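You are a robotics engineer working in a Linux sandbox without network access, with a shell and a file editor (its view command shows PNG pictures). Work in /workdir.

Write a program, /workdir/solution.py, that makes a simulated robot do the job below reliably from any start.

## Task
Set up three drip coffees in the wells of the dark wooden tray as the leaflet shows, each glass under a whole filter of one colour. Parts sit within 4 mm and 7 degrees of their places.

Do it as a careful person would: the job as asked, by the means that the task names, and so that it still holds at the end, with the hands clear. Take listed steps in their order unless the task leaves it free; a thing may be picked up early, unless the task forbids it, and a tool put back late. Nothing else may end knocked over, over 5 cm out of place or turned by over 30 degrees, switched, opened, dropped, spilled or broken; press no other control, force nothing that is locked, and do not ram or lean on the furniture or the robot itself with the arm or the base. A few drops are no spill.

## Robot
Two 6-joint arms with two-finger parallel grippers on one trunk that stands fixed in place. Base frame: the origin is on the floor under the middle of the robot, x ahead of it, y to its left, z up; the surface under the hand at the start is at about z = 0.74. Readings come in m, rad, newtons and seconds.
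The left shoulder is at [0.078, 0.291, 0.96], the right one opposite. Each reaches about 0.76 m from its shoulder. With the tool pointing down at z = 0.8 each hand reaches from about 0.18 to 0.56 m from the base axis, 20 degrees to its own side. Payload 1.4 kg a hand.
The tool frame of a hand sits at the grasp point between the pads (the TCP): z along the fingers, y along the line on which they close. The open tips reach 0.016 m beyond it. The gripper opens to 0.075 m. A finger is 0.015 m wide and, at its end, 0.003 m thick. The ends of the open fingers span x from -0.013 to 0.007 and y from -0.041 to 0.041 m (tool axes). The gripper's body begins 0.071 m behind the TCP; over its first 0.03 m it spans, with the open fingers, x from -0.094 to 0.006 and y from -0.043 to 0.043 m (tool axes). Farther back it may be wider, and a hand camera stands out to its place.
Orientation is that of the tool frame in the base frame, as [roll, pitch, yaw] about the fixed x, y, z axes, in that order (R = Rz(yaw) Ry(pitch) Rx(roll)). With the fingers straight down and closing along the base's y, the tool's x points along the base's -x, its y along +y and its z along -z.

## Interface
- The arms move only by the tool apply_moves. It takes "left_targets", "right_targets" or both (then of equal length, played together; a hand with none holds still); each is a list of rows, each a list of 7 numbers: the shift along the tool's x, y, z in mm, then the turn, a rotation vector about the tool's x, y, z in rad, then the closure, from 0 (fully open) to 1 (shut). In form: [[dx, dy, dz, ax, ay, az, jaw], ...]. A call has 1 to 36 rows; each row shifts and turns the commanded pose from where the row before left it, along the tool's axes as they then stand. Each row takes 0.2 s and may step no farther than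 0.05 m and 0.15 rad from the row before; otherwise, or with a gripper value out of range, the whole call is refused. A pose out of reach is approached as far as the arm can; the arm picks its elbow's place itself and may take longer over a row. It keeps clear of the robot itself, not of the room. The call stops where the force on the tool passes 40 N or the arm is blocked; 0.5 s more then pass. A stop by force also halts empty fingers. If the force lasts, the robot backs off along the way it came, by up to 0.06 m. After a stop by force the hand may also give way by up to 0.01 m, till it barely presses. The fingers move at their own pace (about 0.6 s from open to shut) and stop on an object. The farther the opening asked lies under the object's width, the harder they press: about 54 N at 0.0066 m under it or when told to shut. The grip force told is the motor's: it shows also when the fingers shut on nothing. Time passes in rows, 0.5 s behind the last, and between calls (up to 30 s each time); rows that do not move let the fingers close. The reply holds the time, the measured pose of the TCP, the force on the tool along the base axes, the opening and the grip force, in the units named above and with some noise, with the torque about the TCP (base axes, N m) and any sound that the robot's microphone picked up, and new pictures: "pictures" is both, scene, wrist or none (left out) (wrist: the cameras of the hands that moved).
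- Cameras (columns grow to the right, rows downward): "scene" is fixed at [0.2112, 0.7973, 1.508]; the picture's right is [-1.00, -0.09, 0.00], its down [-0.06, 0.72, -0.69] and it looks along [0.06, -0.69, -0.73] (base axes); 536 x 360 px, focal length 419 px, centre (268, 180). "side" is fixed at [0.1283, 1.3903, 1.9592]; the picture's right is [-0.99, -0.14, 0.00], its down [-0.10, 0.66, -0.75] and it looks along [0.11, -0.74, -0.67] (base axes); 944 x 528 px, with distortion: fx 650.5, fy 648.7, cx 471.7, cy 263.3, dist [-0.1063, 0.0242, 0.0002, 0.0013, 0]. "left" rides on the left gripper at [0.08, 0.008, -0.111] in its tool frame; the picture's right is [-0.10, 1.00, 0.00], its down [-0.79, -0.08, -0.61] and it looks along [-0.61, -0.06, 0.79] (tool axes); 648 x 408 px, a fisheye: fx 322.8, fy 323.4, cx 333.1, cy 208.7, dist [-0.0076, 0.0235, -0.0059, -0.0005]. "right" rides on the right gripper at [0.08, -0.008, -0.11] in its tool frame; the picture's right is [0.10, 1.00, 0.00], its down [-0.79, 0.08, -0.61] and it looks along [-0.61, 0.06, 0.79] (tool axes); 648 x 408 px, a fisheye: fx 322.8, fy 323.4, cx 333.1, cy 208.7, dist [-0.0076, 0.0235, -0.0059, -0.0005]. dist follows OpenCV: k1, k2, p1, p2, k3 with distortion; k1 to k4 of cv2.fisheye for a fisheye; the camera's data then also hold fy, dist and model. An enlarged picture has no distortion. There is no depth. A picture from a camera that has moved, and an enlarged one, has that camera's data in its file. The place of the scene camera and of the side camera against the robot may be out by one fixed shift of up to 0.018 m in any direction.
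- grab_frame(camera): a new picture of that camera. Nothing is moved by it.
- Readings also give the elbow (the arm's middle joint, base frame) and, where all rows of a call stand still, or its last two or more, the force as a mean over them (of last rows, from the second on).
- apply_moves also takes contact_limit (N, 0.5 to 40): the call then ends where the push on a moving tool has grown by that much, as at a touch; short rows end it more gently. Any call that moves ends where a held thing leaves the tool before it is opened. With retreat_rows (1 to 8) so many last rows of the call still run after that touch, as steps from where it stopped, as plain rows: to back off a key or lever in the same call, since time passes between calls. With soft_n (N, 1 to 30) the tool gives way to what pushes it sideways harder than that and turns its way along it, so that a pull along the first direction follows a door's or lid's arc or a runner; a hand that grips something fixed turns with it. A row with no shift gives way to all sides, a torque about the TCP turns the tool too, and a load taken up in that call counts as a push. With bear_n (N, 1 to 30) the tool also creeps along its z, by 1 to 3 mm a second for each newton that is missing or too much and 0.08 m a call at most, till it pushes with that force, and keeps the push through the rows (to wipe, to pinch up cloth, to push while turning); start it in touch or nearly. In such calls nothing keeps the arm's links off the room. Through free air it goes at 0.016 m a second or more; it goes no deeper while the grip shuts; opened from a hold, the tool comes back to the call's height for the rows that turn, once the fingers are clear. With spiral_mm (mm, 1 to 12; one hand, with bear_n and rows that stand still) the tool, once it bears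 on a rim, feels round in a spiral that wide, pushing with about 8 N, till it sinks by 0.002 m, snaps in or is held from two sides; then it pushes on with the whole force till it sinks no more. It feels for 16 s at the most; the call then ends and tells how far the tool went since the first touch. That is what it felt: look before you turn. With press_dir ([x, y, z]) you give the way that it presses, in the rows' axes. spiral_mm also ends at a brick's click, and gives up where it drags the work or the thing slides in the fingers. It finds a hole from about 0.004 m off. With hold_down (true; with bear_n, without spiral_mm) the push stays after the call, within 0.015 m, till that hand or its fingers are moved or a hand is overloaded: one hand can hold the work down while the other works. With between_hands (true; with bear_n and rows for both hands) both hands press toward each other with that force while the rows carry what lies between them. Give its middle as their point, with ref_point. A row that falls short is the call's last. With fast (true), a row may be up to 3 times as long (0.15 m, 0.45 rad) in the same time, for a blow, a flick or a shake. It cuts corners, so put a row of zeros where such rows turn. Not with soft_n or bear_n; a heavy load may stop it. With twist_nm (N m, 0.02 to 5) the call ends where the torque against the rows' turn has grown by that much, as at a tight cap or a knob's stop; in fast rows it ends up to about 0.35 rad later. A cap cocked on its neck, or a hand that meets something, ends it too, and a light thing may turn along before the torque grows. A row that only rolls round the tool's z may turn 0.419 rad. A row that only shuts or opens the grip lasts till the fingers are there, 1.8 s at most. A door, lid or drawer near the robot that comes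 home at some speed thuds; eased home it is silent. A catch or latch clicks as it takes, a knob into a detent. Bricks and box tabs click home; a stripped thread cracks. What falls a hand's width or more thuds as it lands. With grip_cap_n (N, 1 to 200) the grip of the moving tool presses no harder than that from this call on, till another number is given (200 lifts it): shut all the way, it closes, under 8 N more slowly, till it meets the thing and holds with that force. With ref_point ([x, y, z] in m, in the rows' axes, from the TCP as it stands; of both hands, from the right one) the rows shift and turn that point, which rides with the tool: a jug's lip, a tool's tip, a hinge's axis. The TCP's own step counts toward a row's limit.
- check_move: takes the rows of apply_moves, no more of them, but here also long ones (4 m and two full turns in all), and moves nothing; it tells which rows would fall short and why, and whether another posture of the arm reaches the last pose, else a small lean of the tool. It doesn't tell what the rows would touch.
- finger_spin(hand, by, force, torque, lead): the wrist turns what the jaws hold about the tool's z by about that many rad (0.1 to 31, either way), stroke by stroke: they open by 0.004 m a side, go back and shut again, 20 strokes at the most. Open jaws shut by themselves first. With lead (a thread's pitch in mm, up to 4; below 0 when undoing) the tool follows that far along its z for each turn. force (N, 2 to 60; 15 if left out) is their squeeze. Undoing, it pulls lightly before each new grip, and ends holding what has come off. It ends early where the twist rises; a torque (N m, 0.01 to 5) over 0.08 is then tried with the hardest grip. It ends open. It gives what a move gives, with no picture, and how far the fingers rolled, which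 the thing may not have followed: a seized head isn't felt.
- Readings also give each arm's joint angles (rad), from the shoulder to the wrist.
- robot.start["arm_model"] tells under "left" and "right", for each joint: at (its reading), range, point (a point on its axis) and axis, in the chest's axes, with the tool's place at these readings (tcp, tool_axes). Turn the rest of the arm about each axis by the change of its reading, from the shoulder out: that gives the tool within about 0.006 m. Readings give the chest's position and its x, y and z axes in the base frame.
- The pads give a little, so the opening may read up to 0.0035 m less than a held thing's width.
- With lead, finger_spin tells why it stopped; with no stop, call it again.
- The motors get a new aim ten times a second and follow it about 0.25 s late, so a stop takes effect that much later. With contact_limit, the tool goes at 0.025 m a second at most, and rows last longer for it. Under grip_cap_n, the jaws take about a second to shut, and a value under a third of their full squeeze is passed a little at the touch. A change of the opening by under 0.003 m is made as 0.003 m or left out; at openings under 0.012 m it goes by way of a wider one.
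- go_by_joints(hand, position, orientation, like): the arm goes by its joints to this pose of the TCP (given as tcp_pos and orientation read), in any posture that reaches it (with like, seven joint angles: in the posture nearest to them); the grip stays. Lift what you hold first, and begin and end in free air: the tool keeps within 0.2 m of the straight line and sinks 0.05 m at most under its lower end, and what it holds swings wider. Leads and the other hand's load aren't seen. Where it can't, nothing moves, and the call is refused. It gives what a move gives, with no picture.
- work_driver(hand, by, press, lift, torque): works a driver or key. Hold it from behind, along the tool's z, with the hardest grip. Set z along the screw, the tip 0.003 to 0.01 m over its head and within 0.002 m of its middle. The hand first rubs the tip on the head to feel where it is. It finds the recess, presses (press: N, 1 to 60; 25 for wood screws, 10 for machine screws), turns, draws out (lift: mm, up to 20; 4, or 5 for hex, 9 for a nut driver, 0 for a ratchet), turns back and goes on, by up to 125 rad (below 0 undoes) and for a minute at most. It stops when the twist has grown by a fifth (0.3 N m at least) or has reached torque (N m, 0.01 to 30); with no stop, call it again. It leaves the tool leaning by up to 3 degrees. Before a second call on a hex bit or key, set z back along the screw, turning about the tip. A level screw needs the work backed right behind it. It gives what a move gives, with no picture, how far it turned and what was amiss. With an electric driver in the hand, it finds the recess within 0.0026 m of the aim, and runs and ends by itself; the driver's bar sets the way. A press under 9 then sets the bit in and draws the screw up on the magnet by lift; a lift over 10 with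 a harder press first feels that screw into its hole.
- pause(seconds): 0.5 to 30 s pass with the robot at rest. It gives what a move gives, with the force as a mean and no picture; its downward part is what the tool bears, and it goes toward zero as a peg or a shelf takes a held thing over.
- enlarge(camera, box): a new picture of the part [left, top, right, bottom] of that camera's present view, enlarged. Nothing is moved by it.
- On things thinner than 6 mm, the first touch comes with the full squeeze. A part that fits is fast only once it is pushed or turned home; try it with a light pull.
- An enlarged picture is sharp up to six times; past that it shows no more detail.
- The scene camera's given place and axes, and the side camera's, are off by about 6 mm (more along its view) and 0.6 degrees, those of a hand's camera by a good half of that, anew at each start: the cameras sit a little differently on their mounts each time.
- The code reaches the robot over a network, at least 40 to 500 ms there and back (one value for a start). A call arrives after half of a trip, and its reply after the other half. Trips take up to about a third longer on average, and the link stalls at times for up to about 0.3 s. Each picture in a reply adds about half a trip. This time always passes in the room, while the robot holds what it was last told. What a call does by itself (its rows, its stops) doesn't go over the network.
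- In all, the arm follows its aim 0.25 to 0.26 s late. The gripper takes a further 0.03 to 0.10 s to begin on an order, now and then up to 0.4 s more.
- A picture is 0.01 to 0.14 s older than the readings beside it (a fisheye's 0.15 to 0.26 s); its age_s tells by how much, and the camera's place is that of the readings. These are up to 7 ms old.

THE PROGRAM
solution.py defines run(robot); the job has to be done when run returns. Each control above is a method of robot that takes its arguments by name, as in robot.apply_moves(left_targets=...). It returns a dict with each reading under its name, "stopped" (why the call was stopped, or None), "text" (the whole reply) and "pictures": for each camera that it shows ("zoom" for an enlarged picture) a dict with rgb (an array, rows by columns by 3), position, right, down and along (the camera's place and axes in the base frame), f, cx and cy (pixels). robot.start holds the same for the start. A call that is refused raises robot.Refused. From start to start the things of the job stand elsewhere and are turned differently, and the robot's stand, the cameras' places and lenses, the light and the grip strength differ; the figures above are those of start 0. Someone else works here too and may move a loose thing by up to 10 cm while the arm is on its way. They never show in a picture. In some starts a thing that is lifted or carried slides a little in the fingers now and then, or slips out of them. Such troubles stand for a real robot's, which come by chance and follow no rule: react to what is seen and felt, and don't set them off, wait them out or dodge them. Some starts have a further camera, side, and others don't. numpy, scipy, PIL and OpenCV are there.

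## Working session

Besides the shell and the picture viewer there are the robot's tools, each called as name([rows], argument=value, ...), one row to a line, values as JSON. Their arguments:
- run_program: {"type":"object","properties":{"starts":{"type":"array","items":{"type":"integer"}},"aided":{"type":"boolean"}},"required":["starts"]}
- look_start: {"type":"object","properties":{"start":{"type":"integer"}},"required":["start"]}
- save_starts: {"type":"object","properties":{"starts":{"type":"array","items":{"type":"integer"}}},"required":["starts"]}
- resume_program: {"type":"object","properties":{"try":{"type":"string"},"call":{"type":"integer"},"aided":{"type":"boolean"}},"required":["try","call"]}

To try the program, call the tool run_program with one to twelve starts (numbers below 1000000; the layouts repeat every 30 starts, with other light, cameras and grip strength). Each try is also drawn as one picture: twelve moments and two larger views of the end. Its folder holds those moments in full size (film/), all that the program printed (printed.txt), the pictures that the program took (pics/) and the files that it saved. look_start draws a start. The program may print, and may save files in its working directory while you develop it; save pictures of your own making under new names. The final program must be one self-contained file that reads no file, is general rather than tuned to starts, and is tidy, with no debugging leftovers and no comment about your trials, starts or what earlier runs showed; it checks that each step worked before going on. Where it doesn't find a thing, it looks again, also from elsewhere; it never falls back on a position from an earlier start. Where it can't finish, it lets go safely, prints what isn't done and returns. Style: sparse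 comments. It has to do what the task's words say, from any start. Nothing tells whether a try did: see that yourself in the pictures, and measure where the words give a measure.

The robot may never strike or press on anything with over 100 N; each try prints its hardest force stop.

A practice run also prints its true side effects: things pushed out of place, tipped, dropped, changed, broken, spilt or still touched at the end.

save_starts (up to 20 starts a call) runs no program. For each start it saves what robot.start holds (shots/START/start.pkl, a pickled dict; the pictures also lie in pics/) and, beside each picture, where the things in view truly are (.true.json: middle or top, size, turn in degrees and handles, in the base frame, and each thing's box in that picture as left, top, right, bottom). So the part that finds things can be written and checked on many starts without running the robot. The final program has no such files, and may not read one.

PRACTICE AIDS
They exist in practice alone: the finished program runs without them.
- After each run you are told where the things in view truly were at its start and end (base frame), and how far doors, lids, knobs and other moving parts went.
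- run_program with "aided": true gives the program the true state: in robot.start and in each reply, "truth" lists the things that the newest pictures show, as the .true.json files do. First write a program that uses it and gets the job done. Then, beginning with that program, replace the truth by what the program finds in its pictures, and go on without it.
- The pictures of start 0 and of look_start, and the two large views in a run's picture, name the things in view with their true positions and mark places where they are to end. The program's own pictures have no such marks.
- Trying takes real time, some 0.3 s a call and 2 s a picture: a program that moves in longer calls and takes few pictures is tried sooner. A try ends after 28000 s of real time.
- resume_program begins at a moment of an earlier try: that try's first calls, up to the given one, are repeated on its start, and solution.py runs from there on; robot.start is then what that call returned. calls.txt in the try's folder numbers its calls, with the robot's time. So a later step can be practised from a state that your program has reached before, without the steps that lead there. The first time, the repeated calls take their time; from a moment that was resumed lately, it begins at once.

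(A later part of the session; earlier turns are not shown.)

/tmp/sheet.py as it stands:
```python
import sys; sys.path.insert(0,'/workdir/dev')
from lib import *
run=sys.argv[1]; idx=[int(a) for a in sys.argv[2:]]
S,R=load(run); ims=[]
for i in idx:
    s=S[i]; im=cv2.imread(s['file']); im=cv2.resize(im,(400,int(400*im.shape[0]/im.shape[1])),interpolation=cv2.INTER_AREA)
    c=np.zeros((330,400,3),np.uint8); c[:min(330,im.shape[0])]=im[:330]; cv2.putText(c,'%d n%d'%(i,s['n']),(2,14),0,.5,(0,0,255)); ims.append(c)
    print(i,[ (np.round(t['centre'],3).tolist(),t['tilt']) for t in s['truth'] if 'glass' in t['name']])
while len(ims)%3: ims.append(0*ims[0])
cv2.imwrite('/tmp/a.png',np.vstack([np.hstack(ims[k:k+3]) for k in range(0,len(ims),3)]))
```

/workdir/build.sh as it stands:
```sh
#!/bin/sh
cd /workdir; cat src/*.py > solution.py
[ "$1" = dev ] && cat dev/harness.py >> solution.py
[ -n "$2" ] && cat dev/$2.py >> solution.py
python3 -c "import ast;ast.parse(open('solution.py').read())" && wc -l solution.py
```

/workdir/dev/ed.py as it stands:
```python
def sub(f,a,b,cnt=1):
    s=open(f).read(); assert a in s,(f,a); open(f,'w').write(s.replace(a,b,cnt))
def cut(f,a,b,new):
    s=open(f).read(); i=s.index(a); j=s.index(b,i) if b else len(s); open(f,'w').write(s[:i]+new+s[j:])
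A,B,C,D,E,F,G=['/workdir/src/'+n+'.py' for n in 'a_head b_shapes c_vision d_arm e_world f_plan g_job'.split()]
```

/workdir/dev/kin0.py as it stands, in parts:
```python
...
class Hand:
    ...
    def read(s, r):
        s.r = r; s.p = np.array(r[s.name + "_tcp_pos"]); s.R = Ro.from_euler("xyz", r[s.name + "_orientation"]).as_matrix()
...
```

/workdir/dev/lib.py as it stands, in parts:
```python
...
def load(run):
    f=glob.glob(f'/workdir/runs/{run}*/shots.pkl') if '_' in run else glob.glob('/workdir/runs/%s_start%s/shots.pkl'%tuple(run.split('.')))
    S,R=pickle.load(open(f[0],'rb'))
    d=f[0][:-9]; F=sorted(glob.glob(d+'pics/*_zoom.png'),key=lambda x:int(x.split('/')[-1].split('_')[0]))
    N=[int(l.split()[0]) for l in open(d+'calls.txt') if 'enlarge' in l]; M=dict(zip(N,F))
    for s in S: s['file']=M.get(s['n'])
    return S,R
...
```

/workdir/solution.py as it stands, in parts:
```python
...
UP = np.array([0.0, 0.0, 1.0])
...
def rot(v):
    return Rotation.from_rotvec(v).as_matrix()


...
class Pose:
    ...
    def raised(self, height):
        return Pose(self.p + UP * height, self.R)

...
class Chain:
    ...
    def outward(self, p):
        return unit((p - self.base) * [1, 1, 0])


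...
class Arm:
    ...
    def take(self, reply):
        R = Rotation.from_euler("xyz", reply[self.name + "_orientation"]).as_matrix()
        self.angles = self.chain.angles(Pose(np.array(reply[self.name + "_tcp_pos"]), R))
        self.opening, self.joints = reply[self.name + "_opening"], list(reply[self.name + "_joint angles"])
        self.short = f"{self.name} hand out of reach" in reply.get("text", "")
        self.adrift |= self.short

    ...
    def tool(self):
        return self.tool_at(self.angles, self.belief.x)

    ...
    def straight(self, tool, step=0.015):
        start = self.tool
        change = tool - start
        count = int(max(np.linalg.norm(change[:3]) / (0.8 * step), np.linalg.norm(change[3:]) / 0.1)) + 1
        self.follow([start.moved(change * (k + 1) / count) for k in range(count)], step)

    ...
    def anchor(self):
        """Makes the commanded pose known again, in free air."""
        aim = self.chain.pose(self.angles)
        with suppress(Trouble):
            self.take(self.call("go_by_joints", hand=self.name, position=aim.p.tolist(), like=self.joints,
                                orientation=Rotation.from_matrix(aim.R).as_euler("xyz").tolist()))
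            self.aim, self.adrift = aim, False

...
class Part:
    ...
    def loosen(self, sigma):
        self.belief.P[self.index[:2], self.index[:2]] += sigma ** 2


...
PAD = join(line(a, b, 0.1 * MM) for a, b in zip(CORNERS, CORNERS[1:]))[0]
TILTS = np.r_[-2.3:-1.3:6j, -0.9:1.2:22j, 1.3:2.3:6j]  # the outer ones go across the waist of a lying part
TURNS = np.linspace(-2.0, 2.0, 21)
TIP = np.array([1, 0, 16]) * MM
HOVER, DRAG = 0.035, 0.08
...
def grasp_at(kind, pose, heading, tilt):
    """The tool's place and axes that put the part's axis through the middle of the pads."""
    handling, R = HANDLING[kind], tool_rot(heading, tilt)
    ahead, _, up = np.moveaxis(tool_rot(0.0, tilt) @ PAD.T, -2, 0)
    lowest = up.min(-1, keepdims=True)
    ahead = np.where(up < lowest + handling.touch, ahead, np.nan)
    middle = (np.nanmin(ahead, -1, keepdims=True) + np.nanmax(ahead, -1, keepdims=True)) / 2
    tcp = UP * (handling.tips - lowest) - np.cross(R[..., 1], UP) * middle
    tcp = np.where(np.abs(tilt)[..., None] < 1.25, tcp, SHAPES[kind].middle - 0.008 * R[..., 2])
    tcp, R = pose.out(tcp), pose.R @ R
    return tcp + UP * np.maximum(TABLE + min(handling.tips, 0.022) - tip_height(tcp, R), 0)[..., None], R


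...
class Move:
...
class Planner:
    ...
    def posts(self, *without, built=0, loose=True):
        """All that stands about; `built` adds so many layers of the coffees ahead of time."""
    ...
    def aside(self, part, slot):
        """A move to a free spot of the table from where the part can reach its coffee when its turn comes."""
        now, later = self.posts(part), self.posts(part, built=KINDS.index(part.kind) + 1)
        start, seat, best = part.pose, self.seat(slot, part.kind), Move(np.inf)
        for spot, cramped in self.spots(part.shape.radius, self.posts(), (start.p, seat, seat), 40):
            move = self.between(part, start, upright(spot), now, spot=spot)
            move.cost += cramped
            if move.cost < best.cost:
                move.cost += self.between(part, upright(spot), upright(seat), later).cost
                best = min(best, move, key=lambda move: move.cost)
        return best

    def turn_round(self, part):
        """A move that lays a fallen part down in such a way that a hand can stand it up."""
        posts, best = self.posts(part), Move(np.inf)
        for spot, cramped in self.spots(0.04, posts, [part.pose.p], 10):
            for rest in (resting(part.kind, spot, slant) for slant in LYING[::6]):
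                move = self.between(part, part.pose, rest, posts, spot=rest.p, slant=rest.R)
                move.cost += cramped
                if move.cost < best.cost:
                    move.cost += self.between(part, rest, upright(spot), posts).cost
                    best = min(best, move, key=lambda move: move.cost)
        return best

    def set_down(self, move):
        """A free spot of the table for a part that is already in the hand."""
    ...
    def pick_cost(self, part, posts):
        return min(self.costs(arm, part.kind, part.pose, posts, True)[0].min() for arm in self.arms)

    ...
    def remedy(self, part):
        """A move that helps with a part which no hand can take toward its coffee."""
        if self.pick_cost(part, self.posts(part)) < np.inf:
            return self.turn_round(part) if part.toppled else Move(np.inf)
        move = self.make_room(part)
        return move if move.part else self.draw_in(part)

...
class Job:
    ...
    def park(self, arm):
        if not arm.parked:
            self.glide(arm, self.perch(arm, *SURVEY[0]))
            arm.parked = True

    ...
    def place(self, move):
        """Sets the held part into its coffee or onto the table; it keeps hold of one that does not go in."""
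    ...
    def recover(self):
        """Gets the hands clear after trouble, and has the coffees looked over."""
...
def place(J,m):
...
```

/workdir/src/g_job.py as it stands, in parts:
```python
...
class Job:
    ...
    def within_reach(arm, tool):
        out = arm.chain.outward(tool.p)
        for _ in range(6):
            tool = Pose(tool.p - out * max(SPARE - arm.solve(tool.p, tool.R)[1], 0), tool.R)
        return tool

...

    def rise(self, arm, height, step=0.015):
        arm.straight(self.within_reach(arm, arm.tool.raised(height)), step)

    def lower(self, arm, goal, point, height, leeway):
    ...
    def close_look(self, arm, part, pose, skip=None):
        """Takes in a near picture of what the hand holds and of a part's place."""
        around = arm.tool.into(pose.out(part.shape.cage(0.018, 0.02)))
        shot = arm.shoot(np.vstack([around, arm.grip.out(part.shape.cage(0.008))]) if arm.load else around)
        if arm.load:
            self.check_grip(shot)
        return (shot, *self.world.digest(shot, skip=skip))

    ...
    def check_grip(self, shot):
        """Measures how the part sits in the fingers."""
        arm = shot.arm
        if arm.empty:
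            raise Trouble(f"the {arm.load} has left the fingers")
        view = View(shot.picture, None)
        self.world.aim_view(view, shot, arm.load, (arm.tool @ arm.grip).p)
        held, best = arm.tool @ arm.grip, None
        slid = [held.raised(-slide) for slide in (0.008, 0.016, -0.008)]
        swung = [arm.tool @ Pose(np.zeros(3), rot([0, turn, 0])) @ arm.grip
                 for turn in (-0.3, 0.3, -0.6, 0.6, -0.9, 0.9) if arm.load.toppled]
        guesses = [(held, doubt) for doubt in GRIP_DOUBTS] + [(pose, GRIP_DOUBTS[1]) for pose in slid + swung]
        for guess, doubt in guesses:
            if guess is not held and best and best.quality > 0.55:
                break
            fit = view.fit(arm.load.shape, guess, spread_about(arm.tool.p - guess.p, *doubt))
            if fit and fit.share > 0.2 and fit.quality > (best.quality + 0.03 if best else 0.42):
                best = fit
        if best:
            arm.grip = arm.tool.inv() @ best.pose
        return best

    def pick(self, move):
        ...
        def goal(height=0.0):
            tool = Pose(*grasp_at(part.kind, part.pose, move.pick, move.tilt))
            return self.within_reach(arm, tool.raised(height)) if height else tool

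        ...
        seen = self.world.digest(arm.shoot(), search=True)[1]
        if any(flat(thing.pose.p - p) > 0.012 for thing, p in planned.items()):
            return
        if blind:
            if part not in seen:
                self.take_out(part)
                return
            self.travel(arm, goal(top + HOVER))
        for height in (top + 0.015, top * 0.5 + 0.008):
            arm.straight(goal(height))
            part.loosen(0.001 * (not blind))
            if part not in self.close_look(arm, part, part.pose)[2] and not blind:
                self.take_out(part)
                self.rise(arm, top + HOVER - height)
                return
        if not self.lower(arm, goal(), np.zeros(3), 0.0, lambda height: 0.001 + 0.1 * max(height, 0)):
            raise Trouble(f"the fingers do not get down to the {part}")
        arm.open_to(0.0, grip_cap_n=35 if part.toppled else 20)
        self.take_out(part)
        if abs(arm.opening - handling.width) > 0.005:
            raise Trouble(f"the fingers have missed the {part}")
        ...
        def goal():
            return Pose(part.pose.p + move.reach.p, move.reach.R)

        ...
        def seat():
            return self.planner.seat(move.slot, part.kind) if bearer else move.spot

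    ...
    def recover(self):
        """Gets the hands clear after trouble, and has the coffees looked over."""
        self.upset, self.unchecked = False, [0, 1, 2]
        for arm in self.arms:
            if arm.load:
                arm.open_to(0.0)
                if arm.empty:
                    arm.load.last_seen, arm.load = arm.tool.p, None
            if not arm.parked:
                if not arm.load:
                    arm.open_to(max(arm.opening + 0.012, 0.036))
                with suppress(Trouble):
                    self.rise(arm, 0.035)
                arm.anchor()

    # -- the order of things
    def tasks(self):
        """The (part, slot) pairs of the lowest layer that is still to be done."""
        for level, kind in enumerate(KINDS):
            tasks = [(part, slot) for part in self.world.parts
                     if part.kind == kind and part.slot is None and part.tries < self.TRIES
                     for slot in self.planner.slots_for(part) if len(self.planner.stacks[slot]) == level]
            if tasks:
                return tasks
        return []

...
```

```bash
cd /workdir; cat src/e_world.py; grep -n "def outline" -A28 src/c_vision.py
```

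```text
# ---------------------------------------------------------------- what is where

RAIL = 0.024
CLEAR_FALLEN = {"glass": 0.07, "chamber": 0.14}  # least fit times match


class Part:
    def __init__(self, belief, kind, colour):
        self.belief, self.kind, self.colour = belief, kind, colour
        self.index = belief.add(np.zeros(4))
        self.standing = False  # its place is known and no hand holds it
        self.slot = None  # which coffee it has become part of
        self.merit, self.sightings = 0.0, 0  # how clearly and how often it has been seen there
        self.slant = np.eye(3)
        self.tries, self.last_seen = 0, None

    def __str__(self):
        return f"{self.colour} {self.kind}"

    def pose_in(self, x):
        return Pose(x[self.index[:3]], self.slant @ rot(UP * x[self.index[3]]))

    @property
    def pose(self):
        return self.pose_in(self.belief.x)

    @property
    def askew(self):
        return self.slant[2, 2] < 1

    @property
    def toppled(self):
        return self.kind in FALLEN and self.slant[2, 2] < 0.5

    @property
    def shape(self):
        return (FALLEN if self.toppled else SHAPES)[self.kind]

    @property
    def sighted(self):
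        return self.standing and self.merit > 0

    @property
    def sure(self):
        return self.sighted and self.sightings > 1 + self.askew

    @property
    def astray(self):
        return self.last_seen is not None and not self.sighted

    def put(self, p, sigma, yaw=0.0):
        turns = self.kind == "tray"
        self.belief.forget(self.index, [*p, yaw * turns], [sigma, sigma, 0.0003, 0.2 * turns])
        self.standing, self.slant = True, np.eye(3)

    def lay(self, fit):
        """Notes a sighting that is not upright."""
        self.belief.forget(self.index, [*fit.pose.p, 0], [0.005, 0.005, 0.005, 0])
        self.standing, self.slant = True, levelled(fit.pose.R[:, 2]).T
        self.merit, self.sightings = fit.merit, 1

    def loosen(self, sigma):
        self.belief.P[self.index[:2], self.index[:2]] += sigma ** 2


class World:
    def __init__(self, belief):
        self.belief = belief
        self.tray = Part(belief, "tray", "wooden")
        self.parts = [Part(belief, kind, "clear" if kind == "glass" else colour)
                      for kind in KINDS for colour in COLOURS]
        self.blank = belief.x.copy(), belief.P.copy()

    def standing(self):
        return [part for part in [self.tray] + self.parts if part.standing]

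    def unsure(self):
        return [part for part in [self.tray] + self.parts if not part.sure]

    def jostle(self, parts, sigma):
        """Allows for these parts having slid, together or each by itself."""
        for part in parts:
            part.loosen(0.5 * sigma)
            for other in parts:
                self.belief.P[part.index[:2], other.index[:2]] += sigma ** 2

    def start_over(self):
        self.belief.x, self.belief.P = map(np.copy, self.blank)
        for part in self.standing():
            part.standing = False

    def take_stock(self, shots):
        """Finds the things in the survey's pictures; the richest go first, as they pin down the arms' errors best."""
        def richness(shot):
            self.start_over()
            return len(self.digest(shot, search=True)[1])

        shots = sorted(shots, key=richness, reverse=True)
        for first in (0, 2, 4, 1):
            self.start_over()
            for shot in shots[first:] + shots[:first]:
                self.digest(shot, search=True)
            if len(self.unsure()) < 5:
                return

    def aim_view(self, view, shot, subject=None, centre=None):
        """Sets the view's camera as now believed, and all that may hide the subject."""
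        arm = shot.arm
        tool = arm.tool_at(shot.angles, self.belief.x)
        view.camera = tool @ arm.mount
        view.blockers = [(Fingers(shot.opening), tool), (Stand, upright([0, 0, 0]))]
        if arm.load not in (None, subject):
            view.blockers.append((arm.load.shape, tool @ arm.grip))
        if centre is not None:
            sight = unit(centre - view.camera.p)
            for part in self.standing():
                pose = part.pose
                miss = np.linalg.norm(np.cross(pose.p - view.camera.p, sight))
                if part is not subject and miss < part.shape.radius + subject.shape.radius + 0.06:
                    view.blockers.append((part.shape, pose))

    def misfit(self, shot, part, seen):
        arm, index = shot.arm, np.r_[shot.arm.index, part.index]
        return (lambda x: arm.tool_at(shot.angles, x) @ arm.mount @ seen - part.pose_in(x)), index

    def track(self, view, shot, part, slack=(0.001, 0.02)):
        """Fits a part about where it is believed to be."""
        pose = part.pose
        self.aim_view(view, shot, part, pose.p)
        _, H = self.belief.slope(*self.misfit(shot, part, view.camera.inv() @ pose), self.belief.x)
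        fit = view.fit(part.shape, pose, H @ self.belief.P @ H.T + spread(np.repeat(slack, 3)))
        least = 0.33 if part.kind == "lid" and part.slot is not None else 0.45  # a seated lid has faint edges
        if fit and part.kind == "chamber" and part.toppled and not part.sure:
            other = view.reversed_fit(part.shape, fit.pose)
            least = max(least, other.quality) if other else least
        return fit if fit and fit.share > part.shape.least and fit.quality > least else None

    def absorb(self, view, shot, part, fit, limit=30):
        sight = fit.pose.p - view.camera.p
        doubt = 0.002 + 0.25 * np.linalg.norm(sight) / (view.f * min(part.shape.radius, 0.25 * fit.share))
        floor = block_diag(np.outer(sight, sight) * doubt ** 2 + spread([0.0002] * 3),
                           spread([0.004 + doubt + 0.1 * part.askew] * 3))
        noise = 1.5 ** 2 * np.eye(6) + fit.grasp @ floor @ fit.grasp.T
        if not self.belief.update(*self.misfit(shot, part, view.camera.inv() @ fit.pose), fit.grasp, noise, limit):
            return False
        if part.askew:
            part.slant = levelled(fit.pose.R[:, 2]).T
        part.merit, part.sightings = max(part.merit, fit.merit), part.sightings + 1
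        return True

    def in_sight(self, view, shot, part):
        """What share of a part's outline the view should show."""
        pose = part.pose
        self.aim_view(view, shot)
        reach = np.linalg.norm(pose.p - view.camera.p)
        if view.f / reach < 600 or not view.framed(pose.p, -view.f * part.shape.radius / reach):
            return 0.0
        self.aim_view(view, shot, part, pose.p)
        return view.outline(part.shape, pose)[3]

    def looks_right(self, view, part, fit):
        """In a wide picture, a loose part has to match in colour too unless its outline leaves no doubt."""
        loose = part is not self.tray and part.slot is None
        if not loose or view.f > 600 or fit.share < 0.6 or part.sure and fit.quality > CLEAR[part.kind]:
            return True
        if part.toppled:
            return part.sure or view.fallen_match(part, fit.pose).max() > 1.4 * CLEAR_FALLEN[part.kind]
        return part.askew or colour_of(view, part.kind, fit.pose) in (part.colour, UNCLEAR)

    def digest(self, shot, search=False, skip=None):
        """Takes in a picture; gives its view and the things that it confirms."""
        shot.arm.arrive(shot.angles)
        view = View(shot.picture, None)
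        self.aim_view(view, shot)
        confirmed, doubted = [], []
        for part in sorted(self.standing(), key=lambda part: np.linalg.norm(part.pose.p - view.camera.p)):
            sunk = part.kind == "press" and part.slot is not None
            share = 0.0 if part is skip or sunk else self.in_sight(view, shot, part)
            if share > 1.2 * part.shape.least:
                fit = self.track(view, shot, part, (0.002, 0.05) if part.askew else (0.001, 0.02))
                if fit and self.looks_right(view, part, fit) and self.absorb(view, shot, part, fit):
                    confirmed.append(part)
                elif share > 0.7:
                    doubted.append(part)
        for part in doubted:
            part.merit = 0.0
        if search:
            self.search(view, shot, confirmed)
        self.aim_view(view, shot)
        return view, confirmed

    def guesses(self, view, shot):
        """What each circle in the picture could be, as (kind, pose, prior)."""
        self.aim_view(view, shot)
        eye, level = view.camera.p, TABLE + 0.02
        arm = shot.arm
        _, H = self.belief.slope(lambda x: arm.tool_at(shot.angles, x) @ arm.mount - view.camera, arm.index,
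                                 self.belief.x)
        turn = (H @ self.belief.P @ H.T)[3:, 3:]
        for centre, radius in view.circles(level):
            row = np.r_[UP, np.cross(centre - eye, UP)] @ H
            slack = 0.012 + 2.5 * np.sqrt(row @ self.belief.P @ row)
            for kind, marks in MARKS.items():
                for r, z in np.array(marks) * MM:
                    p = eye + (centre - eye) * r / radius - UP * z
                    if -slack < p[2] - TABLE < slack + RAIL * (kind != "tray") and lean(eye - p) < 1.2:
                        sight = (p - eye) * 0.03
                        prior = block_diag(np.outer(sight, sight) + spread([0.0015] * 3), turn + spread([0.02] * 3))
                        yield kind, upright(p), prior

    def search(self, view, shot, confirmed):
        """Looks all over a picture for the things that it has not confirmed."""
        found, wells = [], []
        for kind, guess, prior in self.guesses(view, shot):
            if kind == "tray":
                wells.append((guess, prior))
            elif not self.covered(view, guess.p + SHAPES[kind].middle, confirmed):
                fit = colour_of(view, kind, guess) and view.fit(SHAPES[kind], guess, prior)
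                if fit and any(part.astray for part in self.parts if part.kind == kind):
                    leaning = view.leaning_fit(kind, guess, prior)
                    fit = leaning if leaning and leaning.quality > fit.quality + 0.04 else fit
                colour = fit and fit.share > 0.6 and fit.quality > CLEAR[kind] and colour_of(view, kind, fit.pose)
                if colour and colour != UNCLEAR and (self.on_tray(fit.pose.p) or on_wood(view, kind, fit.pose)):
                    found.append((kind, colour, fit))
        if self.tray not in confirmed:
            found += [("tray", self.tray.colour, fit) for fit in self.trays(view, wells)]
        camera = view.camera
        for kind, colour, fit in sorted(found, key=lambda entry: (entry[0] != "plate", -entry[2].quality)):
            self.aim_view(view, shot)
            fit.pose = view.camera @ camera.inv() @ fit.pose
            if kind == "tray" or not self.covered(view, fit.pose.p + SHAPES[kind].middle, confirmed):
                part = self.identify(kind, colour, fit, confirmed)
                if part and self.settle(view, shot, part, fit):
                    confirmed.append(part)

    def trays(self, view, wells):
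        """Fits of the tray on pairs of circles. Its wells look alike, so it is tried one well along as well."""
        shape = self.tray.shape
        for (well, prior), (other, _) in permutations(wells, 2):
            step = other.p - well.p
            if abs(flat(step) / Tray.pitch - 1) < 0.12 and abs(step[1]) > abs(step[0]):
                fit = view.fit(shape, upright(well.p, azimuth(step) % np.pi), prior + spread([0] * 5, 0.03))
                if fit and fit.quality > 0.55:
                    along = [fit.pose @ upright([k * Tray.pitch, 0, 0]) for k in (-1, 1)]
                    fits = [fit] + [view.fit(shape, pose, spread([0.003] * 3, [0.02] * 3)) for pose in along]
                    fit = max(filter(None, fits), key=lambda fit: fit.share * (fit.quality - 0.5))
                    if fit.share > 0.55 and fit.quality > CLEAR["tray"]:
                        yield fit

    def search_fallen(self, view, shot, part):
        """Looks all over a picture for a part that lies on its side."""
        self.aim_view(view, shot)
        shape, others = FALLEN[part.kind], [other for other in self.parts if other.standing and other is not part]
        guesses = view.fallen_poses(part) if view.wood is not None else []
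        free = (pose for pose in guesses if not self.covered(view, pose.out(shape.middle), others, 0.04))
        best = CLEAR_FALLEN[part.kind]
        for guess in islice(free, 20):
            self.aim_view(view, shot, part, guess.p)
            fit = view.fit(shape, guess, spread_about(guess.R @ shape.middle, 0.003, np.array([0.02, 0.02, 0.07])))
            if fit and part.kind == "chamber":
                fit = clearest([fit, view.reversed_fit(shape, fit.pose)])
            if fit and fit.share > 0.6 and fit.quality > 0.45 and on_wood(view, part.kind, fit.pose):
                score = fit.quality * view.fallen_match(part, fit.pose).max()
                if score > best:
                    best = score
                    part.lay(fit)

    @staticmethod
    def covered(view, point, parts, within=0.022):
        return any(part.kind != "tray" and np.linalg.norm(np.cross(
            part.pose.out(part.shape.middle) - view.camera.p, unit(point - view.camera.p))) < within for part in parts)

    def identify(self, kind, colour, fit, confirmed):
        """Which thing a new sighting is: one that stood about there, or one that is not where it was."""
        alike = [part for part in [self.tray] + self.parts if (part.kind, part.colour) == (kind, colour)
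                 and part.slot is None and part not in confirmed]
        alike.sort(key=lambda part: flat(part.pose.p - fit.pose.p))
        near = [part for part in alike if part.standing and flat(part.pose.p - fit.pose.p) < 0.04]
        lost = [part for part in alike if not part.sighted]
        weak = [part for part in alike if part.merit + 0.1 < fit.merit]
        return next(iter(near + lost + weak), None)

    def on_tray(self, p):
        return self.tray.standing and (np.abs(self.tray.pose.into(p)[:2]) < Tray.half).all()

    def settle(self, view, shot, part, fit):
        """Stands a part where it was seen, on what bears it there, unless something clearer stands there."""
        rivals = [other for other in self.parts if other.standing and part not in (other, self.tray)
                  and flat(other.pose.p - fit.pose.p) < max(other.shape.radius, part.shape.radius)]
        for other in rivals:
            favour = 0.2 * ((part.kind == "plate") - (other.kind == "plate"))
            if other.slot is not None or other.merit > fit.merit + favour:
                return False
        if part.astray and lean(fit.pose.R[:, 2]) > 0.1:
            part.lay(fit)
            return True
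        before = self.belief.x.copy(), self.belief.P.copy(), dict(vars(part))
        levels = [RAIL, 0.0] if part.kind == "plate" else [0.0]
        if part is not self.tray and self.on_tray(fit.pose.p):
            in_well = abs((self.tray.pose.into(fit.pose.p)[0] / Tray.pitch + 0.5) % 1 - 0.5) * Tray.pitch < 0.006
            levels = [Tray.floor, Tray.height] if in_well else [Tray.height]
        for level in levels:
            part.put([*fit.pose.p[:2], TABLE + level], 0.1, azimuth(fit.pose.R[:, 0]))
            part.merit, part.sightings = 0.0, 0
            if self.absorb(view, shot, part, fit, 20):
                for other in rivals:
                    other.standing = False
                return True
        self.belief.x, self.belief.P = before[:2]
        vars(part).update(before[2])
        return False
71:    def outline(self, shape, pose):
72-        """The edge points in view, their normals, how they move with the pose, and their share of all."""
73-        local, along = shape.edges(pose.into(self.camera.p))
74-        points = pose.out(local)
75-        shown = self.shows(points)
76-        points, along = points[shown], along[shown] @ pose.R.T
77-        uv = self.pixels(points)
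78-        normal = unit(self.pixels(points + along * 1e-4) - uv)[:, ::-1] * [1, -1]
79-        q = self.camera.into(points)
80-        shift = (np.c_[normal, -(normal * q[:, :2]).sum(1) / q[:, 2]] * self.f / q[:, 2:]) @ self.camera.R.T
81-        return uv, normal, np.c_[shift, np.cross(points - pose.p, shift)], shown.mean()
82-
83-    def steps(self, uv, normal, reach):
84-        """Place and strength of the colour steps along each normal, on a half-pixel grid."""
85-        s = np.arange(-reach - 1, reach + 1.25, 0.5)
86-        at = uv[:, None] + s[:, None] * normal[:, None]
87-        side = normal[:, None, ::-1] * [1.5, -1.5]
88-        tones = sum(sample(self.tones, at + k * side) for k in (-1, 0, 1)) / 3
89-        slope = np.linalg.norm(tones[:, 2:] - tones[:, :-2], axis=2)
90-        a, b, c = slope[:, :-2], slope[:, 1:-1], slope[:, 2:]
91-        peak = (b >= a) & (b > c)
92-        contrast = (b / sample(self.light, at[:, 2:-2])) ** 2
93-        place = s[2:-2] + peak * 0.25 * (a - c) / np.minimum(a - 2 * b + c, -1e-6)
94-        return place, peak * contrast / (contrast + 0.035 ** 2)
95-
96-    def nearest_steps(self, uv, normal, sigma):
97-        place, strength = self.steps(uv, normal, np.ceil(2.5 * sigma))
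98-        weight = strength * np.exp(-0.5 * (place / sigma) ** 2)
99-        best = np.arange(len(uv)), weight.argmax(1)
```

```bash
cd /workdir; awk '$1>=341 && $1<=354' runs/059_start1324/log.txt | sed -e 's/array//g' -e 's/  */ /g' | cut -c1-150 | tail -22; awk '$1>=545 && $1<=580' runs/059_start1322/log.txt | sed -e 's/array//g' -e 's/  */ /g' | cut -c1-150 | tail -12
```

```text
 341 624 fit wtr q0.73 s0.23 d[-0.2 0.6 0.9] lean0.1
 341 624 look 70 r f884 wtr
 341 624 fit cgl q0.75 s0.94 d[ 0.3 -0.5 0.3] lean0.0
 341 624 fit cgl q0.75 s0.94 d[ 0.3 -0.5 0.3] lean0.0
 341 624 placed clear glass truth (([ 528.0, -147.0, 751.0]), 0) 
 341 624 PICK clear glass left tilt -0.9 cost 10.9 slot None spot [375.0 185.0 740.0] 
 346 645 fit cgl q0.75 s0.66 d[-0.3 0.4 -0.5] lean0.4
 346 645 fit cgl q0.77 s0.82 d[ 0.2 3.9 -1.2] lean87.5
 346 645 fit rpl q0.78 s0.70 d[-0.6 0.8 0.0] lean0.4
 346 645 fit gpl q0.67 s0.99 d[-0.2 -0.5 0.1] lean0.1
 346 645 fit bpl q0.74 s1.00 d[-0.2 0.4 -0.1] lean0.3
 346 645 look 71 l f359 cgl cgl rpl gpl bpl
 349 650 fit cgl q0.67 s0.54 d[ 0.1 -1.4 -1.0] lean86.1
 349 650 fit rpl q0.78 s0.51 d[ 0.2 -0.9 1.1] lean0.2
 349 650 fit gpl q0.78 s0.83 d[-0.2 -1.2 0.8] lean0.0
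 349 650 look 72 l f900 cgl rpl gpl
 352 653 fit rpl q0.78 s0.60 d[-0.3 -0.7 -0.2] lean0.3
 352 653 fit gpl q0.75 s0.66 d[ 0.5 1.4 -0.5] lean0.1
 352 653 look 73 l f926 rpl gpl
 353 656 picked False open 73.8
 353 656 HUNT clear glass
 571 940 fit wtr q0.85 s0.25 d[ 0.6 1.3 -0.7] lean2.1
 571 940 look 102 l f359 cgl bpl bpr rpl cgl gpl wtr
 571 940 hunted 9 ('clear glass', np.True_, ([465.2, 276.7, 763.3]))
 571 940 PICK clear glass left tilt 1.7 cost 4.6 slot None spot [306.1 215.0 767.0] LAY
 575 965 fit cgl q0.46 s1.00 d[-0.7 1.8 1.4] lean85.6
 575 965 fit rpl q0.86 s0.55 d[0.3 0.2 0.1] lean0.3
 575 965 fit gpl q0.68 s0.85 d[-0.0 0.6 0.2] lean0.4
 575 965 look 103 l f359 cgl rpl gpl
 578 969 fit cgl None
 578 969 look 104 l f812 
 579 971 picked False open 73.7
 579 971 HUNT clear glass
```

```bash
cd /workdir/dev; python /tmp/sheet.py 059.1324 71 72 73 >/dev/null; cp /tmp/a.png /tmp/b.png; python /tmp/sheet.py 059.1322 102 103 104 > /dev/null; python -c "
import cv2,numpy as np
cv2.imwrite('/tmp/a.png',np.vstack([cv2.imread('/tmp/b.png'),cv2.imread('/tmp/a.png')]))"; grep -n "^class \|^FALLEN\|^SHAPES\|least" ../src/b_shapes.py; sed -n 1,80p ../src/b_shapes.py; sed -n 145,186p ../src/b_shapes.py
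```

```text
38:class Shape:
39:    least = 0.2  # the share of its outline that it takes to fit it
43:class Round(Shape):
81:class Tray(Shape):
84:    radius, least = 0.19, 0.08
102:class Stand:
116:class Fingers(Shape):
147:SHAPES = {
167:FALLEN = {  # how the tall parts show on their side


# ---------------------------------------------------------------- shapes

def ring(radius, z, count):
    a = np.linspace(0, 2 * np.pi, count, endpoint=False)
    return np.c_[radius * np.cos(a), radius * np.sin(a), z + 0 * a], np.c_[-np.sin(a), np.cos(a), 0 * a]


def line(a, b, step=2.5 * MM):
    count = int(np.linalg.norm(b - a) / step) + 1
    return a + np.outer((np.arange(count) + 0.5) / count, b - a), np.tile(unit(b - a), (count, 1))


def join(pieces):
    return tuple(np.vstack(column) for column in zip(*pieces))


def behind_turned(profile, points, eye):
    """Which points a body of revolution hides from the eye."""
    length = np.linalg.norm(eye - points, axis=1, keepdims=True)
    ray = (eye - points) / length
    r0, z0 = profile[:-1].T
    dr, dz = np.diff(profile, axis=0).T
    dz = np.where(np.abs(dz) < 1e-5, 1e-5, dz)
    at, rate = r0 + dr / dz * (points[:, 2:] - z0), dr / dz * ray[:, 2:]
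    a = (ray[:, :2] ** 2).sum(1, keepdims=True) - rate ** 2
    b = (points[:, :2] * ray[:, :2]).sum(1, keepdims=True) - at * rate
    disc = b * b - a * ((points[:, :2] ** 2).sum(1, keepdims=True) - at ** 2)
    hit = False
    for sign in (1, -1):
        t = (sign * np.sqrt(np.maximum(disc, 0)) - b) / a
        u = (points[:, 2:] + t * ray[:, 2:] - z0) / dz
        hit = hit | ((disc > 0) & (t > 0.25 * MM) & (t < length) & (u >= 0) & (u <= 1)).any(1)
    return hit


class Shape:
    least = 0.2  # the share of its outline that it takes to fit it
    plain = 1.0  # how plainly its edges show


class Round(Shape):
    """A turned part, in mm as (radius, height): its section, and the edges that show in a picture."""

    def __init__(self, body, rings, near=(), far=(), sides=(), hull=None, plain=1.0):
        self.body, self.hull = np.array(body) * MM, np.array(body if hull is None else hull) * MM
        self.rings, self.sides = np.array([*rings, *near, *far]) * MM, np.array(sides) * MM
        self.halves = [0] * len(rings) + [1] * len(near) + [-1] * len(far)
        self.radius, self.height = self.hull.max(0)
        self.middle, self.plain = UP * self.height / 2, plain

    def edges(self, eye):
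        pieces = []
        for (r, z), half in zip(self.rings, self.halves):
            points, along = ring(r, z, max(16, int(r * 2400)))
            kept = half * (points[:, :2] * unit(eye - points)[:, :2]).sum(1) >= abs(half) * 0.1 * r
            pieces.append((points[kept], along[kept]))
        for r0, z0, r1, z1 in self.sides:
            cosine = (r0 + (r1 - r0) / (z1 - z0) * (eye[2] - z0)) / max(flat(eye), 1e-6)
            for sign in (1, -1) if abs(cosine) < 0.95 else ():
                a = np.arctan2(eye[1], eye[0]) + sign * np.arccos(cosine)
                out = np.array([np.cos(a), np.sin(a), 0])
                pieces.append(line(out * r0 + UP * z0, out * r1 + UP * z1))
        points, along = join(pieces)
        shown = ~behind_turned(self.body, points, eye)
        return points[shown], along[shown]

    def hides(self, points, eye):
        return behind_turned(self.hull, points, eye)

    def patch(self, rings, eye):
        """Points on these rings that the part itself does not hide."""
        points = np.vstack([ring(r * MM, z * MM, 32)[0] for r, z in rings])
        return points[~behind_turned(self.body, points, eye)]

    def cage(self, wider=0.0, deeper=0.0):
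        return np.vstack([ring(self.radius + wider, z, 12)[0] for z in (-deeper, self.height)])




SHAPES = {
    "glass": Round(body=[(0, 9), (24, 9), (24.6, 20), (0, 20)], hull=[(0, 0), (26, 0), (30.8, 78), (0, 78)],
                   rings=[(30.38, 77.1), (28.26, 76.97)], near=[(25.83, 10.6), (26.07, 2.36)], far=[(22.9, 21.7)],
                   sides=[(26.35, 6, 30.2, 75)]),
    "plate": Round(body=[(0, 0), (25.5, 0), (25.5, 6), (39.7, 6), (40.75, 8.5), (39.9, 8.5), (39.9, 7.4), (31.8, 7.4),
                         (31.8, 15.6), (30.4, 15.6), (30.4, 7.3), (25.2, 7.3), (25.2, 1.5), (0, 1.5)],
                   rings=[(40.9, 9.06)], near=[(39.72, 5.95), (31.88, 16.02)],
                   far=[(39.76, 9.22), (30.34, 16.02), (25.03, 8)]),
    "chamber": Round(body=[(0, 0), (26, 0), (27.5, 2.3), (27.5, 53.5), (29.45, 53.5), (29.45, 56), (26.7, 56),
                           (26.7, 22), (0, 22)],
                     rings=[(26.67, 56.11), (29.54, 56.16), (27.79, 2.13)], sides=[(27.76, 5, 27.76, 52)]),
    "press": Round(body=[(0, 0), (24.3, 0.7), (24.4, 3.6), (23.6, 3.6), (23.6, 1.8), (2.8, 1.8), (2.8, 19), (5.7, 21),
                         (5.3, 32.6), (0, 32.6)],
                   rings=[(24.56, 3.72), (5.39, 32.75)], near=[(24.48, 0.62)], far=[(23.37, 4.45)],
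                   sides=[(5.8, 22, 5.8, 31), (2.9, 5, 2.9, 18)]),
    "lid": Round(body=[(0, 0), (25, 0), (25, 6), (30.5, 6), (30.9, 7.2), (5, 12), (5, 15.5), (7.2, 17.5),
                       (7.1, 26.5), (5.8, 27.9), (0, 27.9)],
                 rings=[(31.07, 7.33), (6.0, 27.95)], near=[(30.9, 5.6)], sides=[(7.28, 18, 7.28, 26)]),
    "tray": Tray(),
}
FALLEN = {  # how the tall parts show on their side
    "glass": Round(body=SHAPES["glass"].body / MM, hull=SHAPES["glass"].hull / MM, plain=0.8,
                   rings=[(30.3, 77.3), (24.4, 20.3)], near=[(24.3, 9.3), (26, 1)], sides=[(26.3, 6, 30.6, 76)]),
    "chamber": Round(body=SHAPES["chamber"].body / MM, rings=[(26.67, 56.11), (29.54, 56.16), (29.5, 53.5), (26.5, 0)],
                     sides=[(27.76, 5, 27.76, 52)]),
}
LYING = rot(ring(1.0, 0.0, 48)[1] * 1.52)


def resting(kind, spot, slant):
    """The pose of a part that stands or lies with its middle over this spot of the table."""
    middle = SHAPES[kind].middle
    return Pose(spot + (middle if slant[2, 2] > 0.5 else UP * 0.029) - slant @ middle, slant)


def post(kind, pose):
    """The upright cylinder round a part, as x, y, radius and top."""
    hull = pose.out(np.vstack([ring(r, z, 8)[0] for r, z in SHAPES[kind].hull]))
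    middle = (hull.min(0) + hull.max(0)) / 2
    return [*middle[:2], flat(hull - middle).max(), hull[:, 2].max()]
```

View /tmp/a.png

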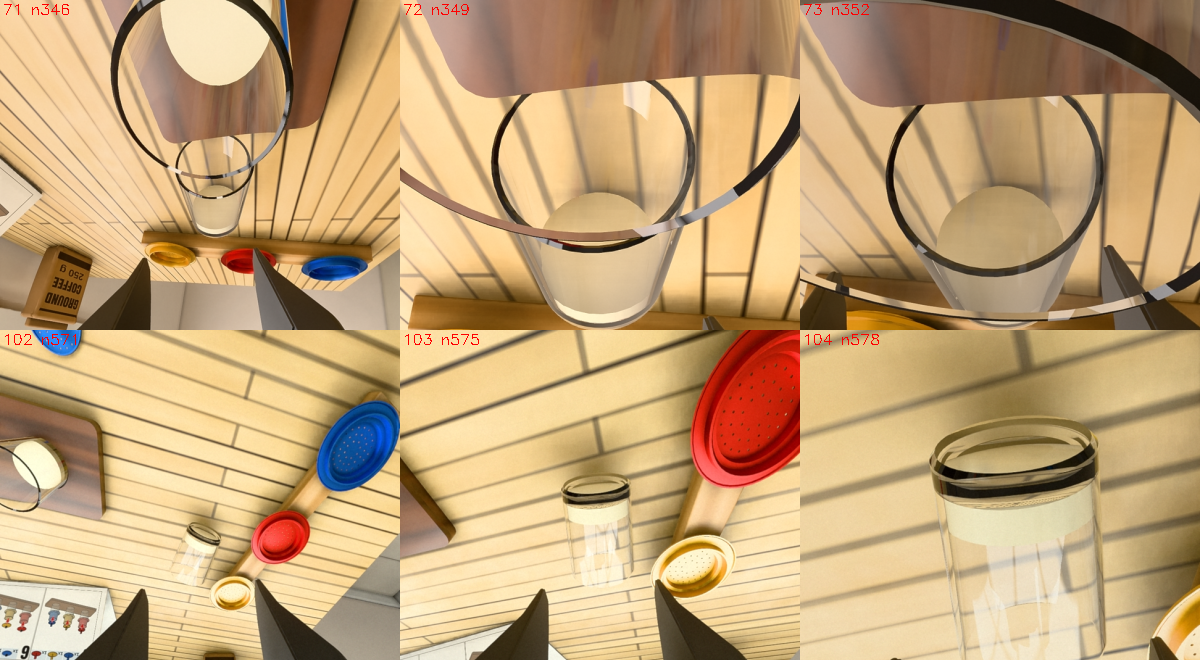

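```bash
cd /workdir; cp -r src /tmp/src_059; cd dev; cat > /tmp/p1.py <<'E'
from ed import *
sub(C,"shown.mean()","shown.sum() / max(len(shown), 1)")
sub(G,"""        swung = [arm.tool @ Pose(np.zeros(3), rot([0, turn, 0])) @ arm.grip
                 for turn in (-0.3, 0.3, -0.6, 0.6, -0.9, 0.9) if arm.load.toppled]
""","""        swung = [arm.tool @ Pose(np.zeros(3), rot([0, turn, 0])) @ arm.grip
                 for turn in (-0.3, 0.3, -0.6, 0.6, -0.9, 0.9) if arm.load.toppled and abs(self.move.tilt) < WAIST]
""")
sub(F,"np.abs(tilt)[..., None] < 1.25","np.abs(tilt)[..., None] < WAIST")
sub(F,"TILTS = np.r_[-2.3:-1.3:6j, -0.9:1.2:22j, 1.3:2.3:6j]  # the outer ones go across the waist of a lying part\n",
"TILTS = np.r_[-2.3:-1.3:6j, -0.9:1.2:22j, 1.3:2.3:6j]\nWAIST = 1.25  # tilted beyond this, the fingers go across the waist of a lying part\n")
sub(G,"""        for height in (top + 0.015, top * 0.5 + 0.008):
            arm.straight(goal(height))
            part.loosen(0.001 * (not blind))
            if part not in self.close_look(arm, part, part.pose)[2] and not blind:
""","""        trusted = blind or part.toppled and part in seen
        for height in (top + 0.015, top * 0.5 + 0.008):
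            arm.straight(goal(height))
            part.loosen(0.001 * (not trusted))
            if part not in self.close_look(arm, part, part.pose)[2] and not trusted:
""")
sub(G,"""                with suppress(Trouble):
                    self.rise(arm, 0.035)
                arm.anchor()
""","""                for out in (0.0, 0.05):  # the robot's own body may be in the way above
                    with suppress(Trouble):
                        self.rise(arm, 0.035, out=out)
                        break
                arm.anchor()
""")
sub(G,"""    def rise(self, arm, height, step=0.015):
        arm.straight(self.within_reach(arm, arm.tool.raised(height)), step)
""","""    def rise(self, arm, height, step=0.015, out=0.0):
        p = arm.tool.p + UP * height + arm.chain.outward(arm.tool.p) * out
        arm.straight(self.within_reach(arm, Pose(p, arm.tool.R)), step)
""")
sub(G,"""            if tasks:
                return tasks
""","""            if tasks:
                return [task for task in tasks if task[0].toppled] or tasks
""")
sub(F,"""        start, seat, best = part.pose, self.seat(slot, part.kind), Move(np.inf)
""","""        start, seat = part.pose, self.seat(slot, part.kind)
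        best = self.turn_round(part) if part.toppled else Move(np.inf)
""")
sub(F,"""spot=rest.p, slant=rest.R)
                move.cost += cramped
""","""spot=rest.p, slant=rest.R)
                move.cost += cramped + self.FAIR
""")
sub(F,"""        \"\"\"A move that helps with a part which no hand can take toward its coffee.\"\"\"
        if self.pick_cost(part, self.posts(part)) < np.inf:
            return self.turn_round(part) if part.toppled else Move(np.inf)
""","""        \"\"\"A move that helps with a part which no hand can take.\"\"\"
        if self.pick_cost(part, self.posts(part)) < np.inf:
            return Move(np.inf)
""")
E
PYTHONPATH=. python /tmp/p1.py; cd ..; ./build.sh dev x_topple; python -c "import ast;ast.parse(open('solution.py').read())"; grep -n "def finish" -A12 src/g_job.py
```

```text
1996 solution.py
429:    def finish(self):
430-        for arm in self.arms:
431-            with suppress(Trouble):
432-                if arm.load:
433-                    self.placings = self.PLACINGS
434-                    self.place(self.planner.set_down(self.move))
435-                self.park(arm)
436-        undone = [str(part) for part in self.world.parts if part.slot is None]
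437-        print("Not in place: " + ", ".join(undone) if undone else "The three coffees are set up.")
438-
439-
440-def run(robot):
441-    job = Job(robot)
```

```bash
cd /workdir/dev; cat > /tmp/p2.py <<'E'
from ed import *
sub(G,"""        for arm in self.arms:
            with suppress(Trouble):
                if arm.load:
                    self.placings = self.PLACINGS
                    self.place(self.planner.set_down(self.move))
                self.park(arm)
""","""        self.placings = self.PLACINGS
        for _ in range(4):
            with suppress(Trouble):
                if self.move and self.move.arm.load:
                    self.place(self.planner.set_down(self.move))
                for arm in self.arms:
                    self.park(arm)
                break
            with suppress(Trouble):
                self.recover()
""")
E
PYTHONPATH=. python /tmp/p2.py; cd ..; ./build.sh dev x_topple; python -c "import ast;ast.parse(open('solution.py').read())"
```

```text
2000 solution.py
```

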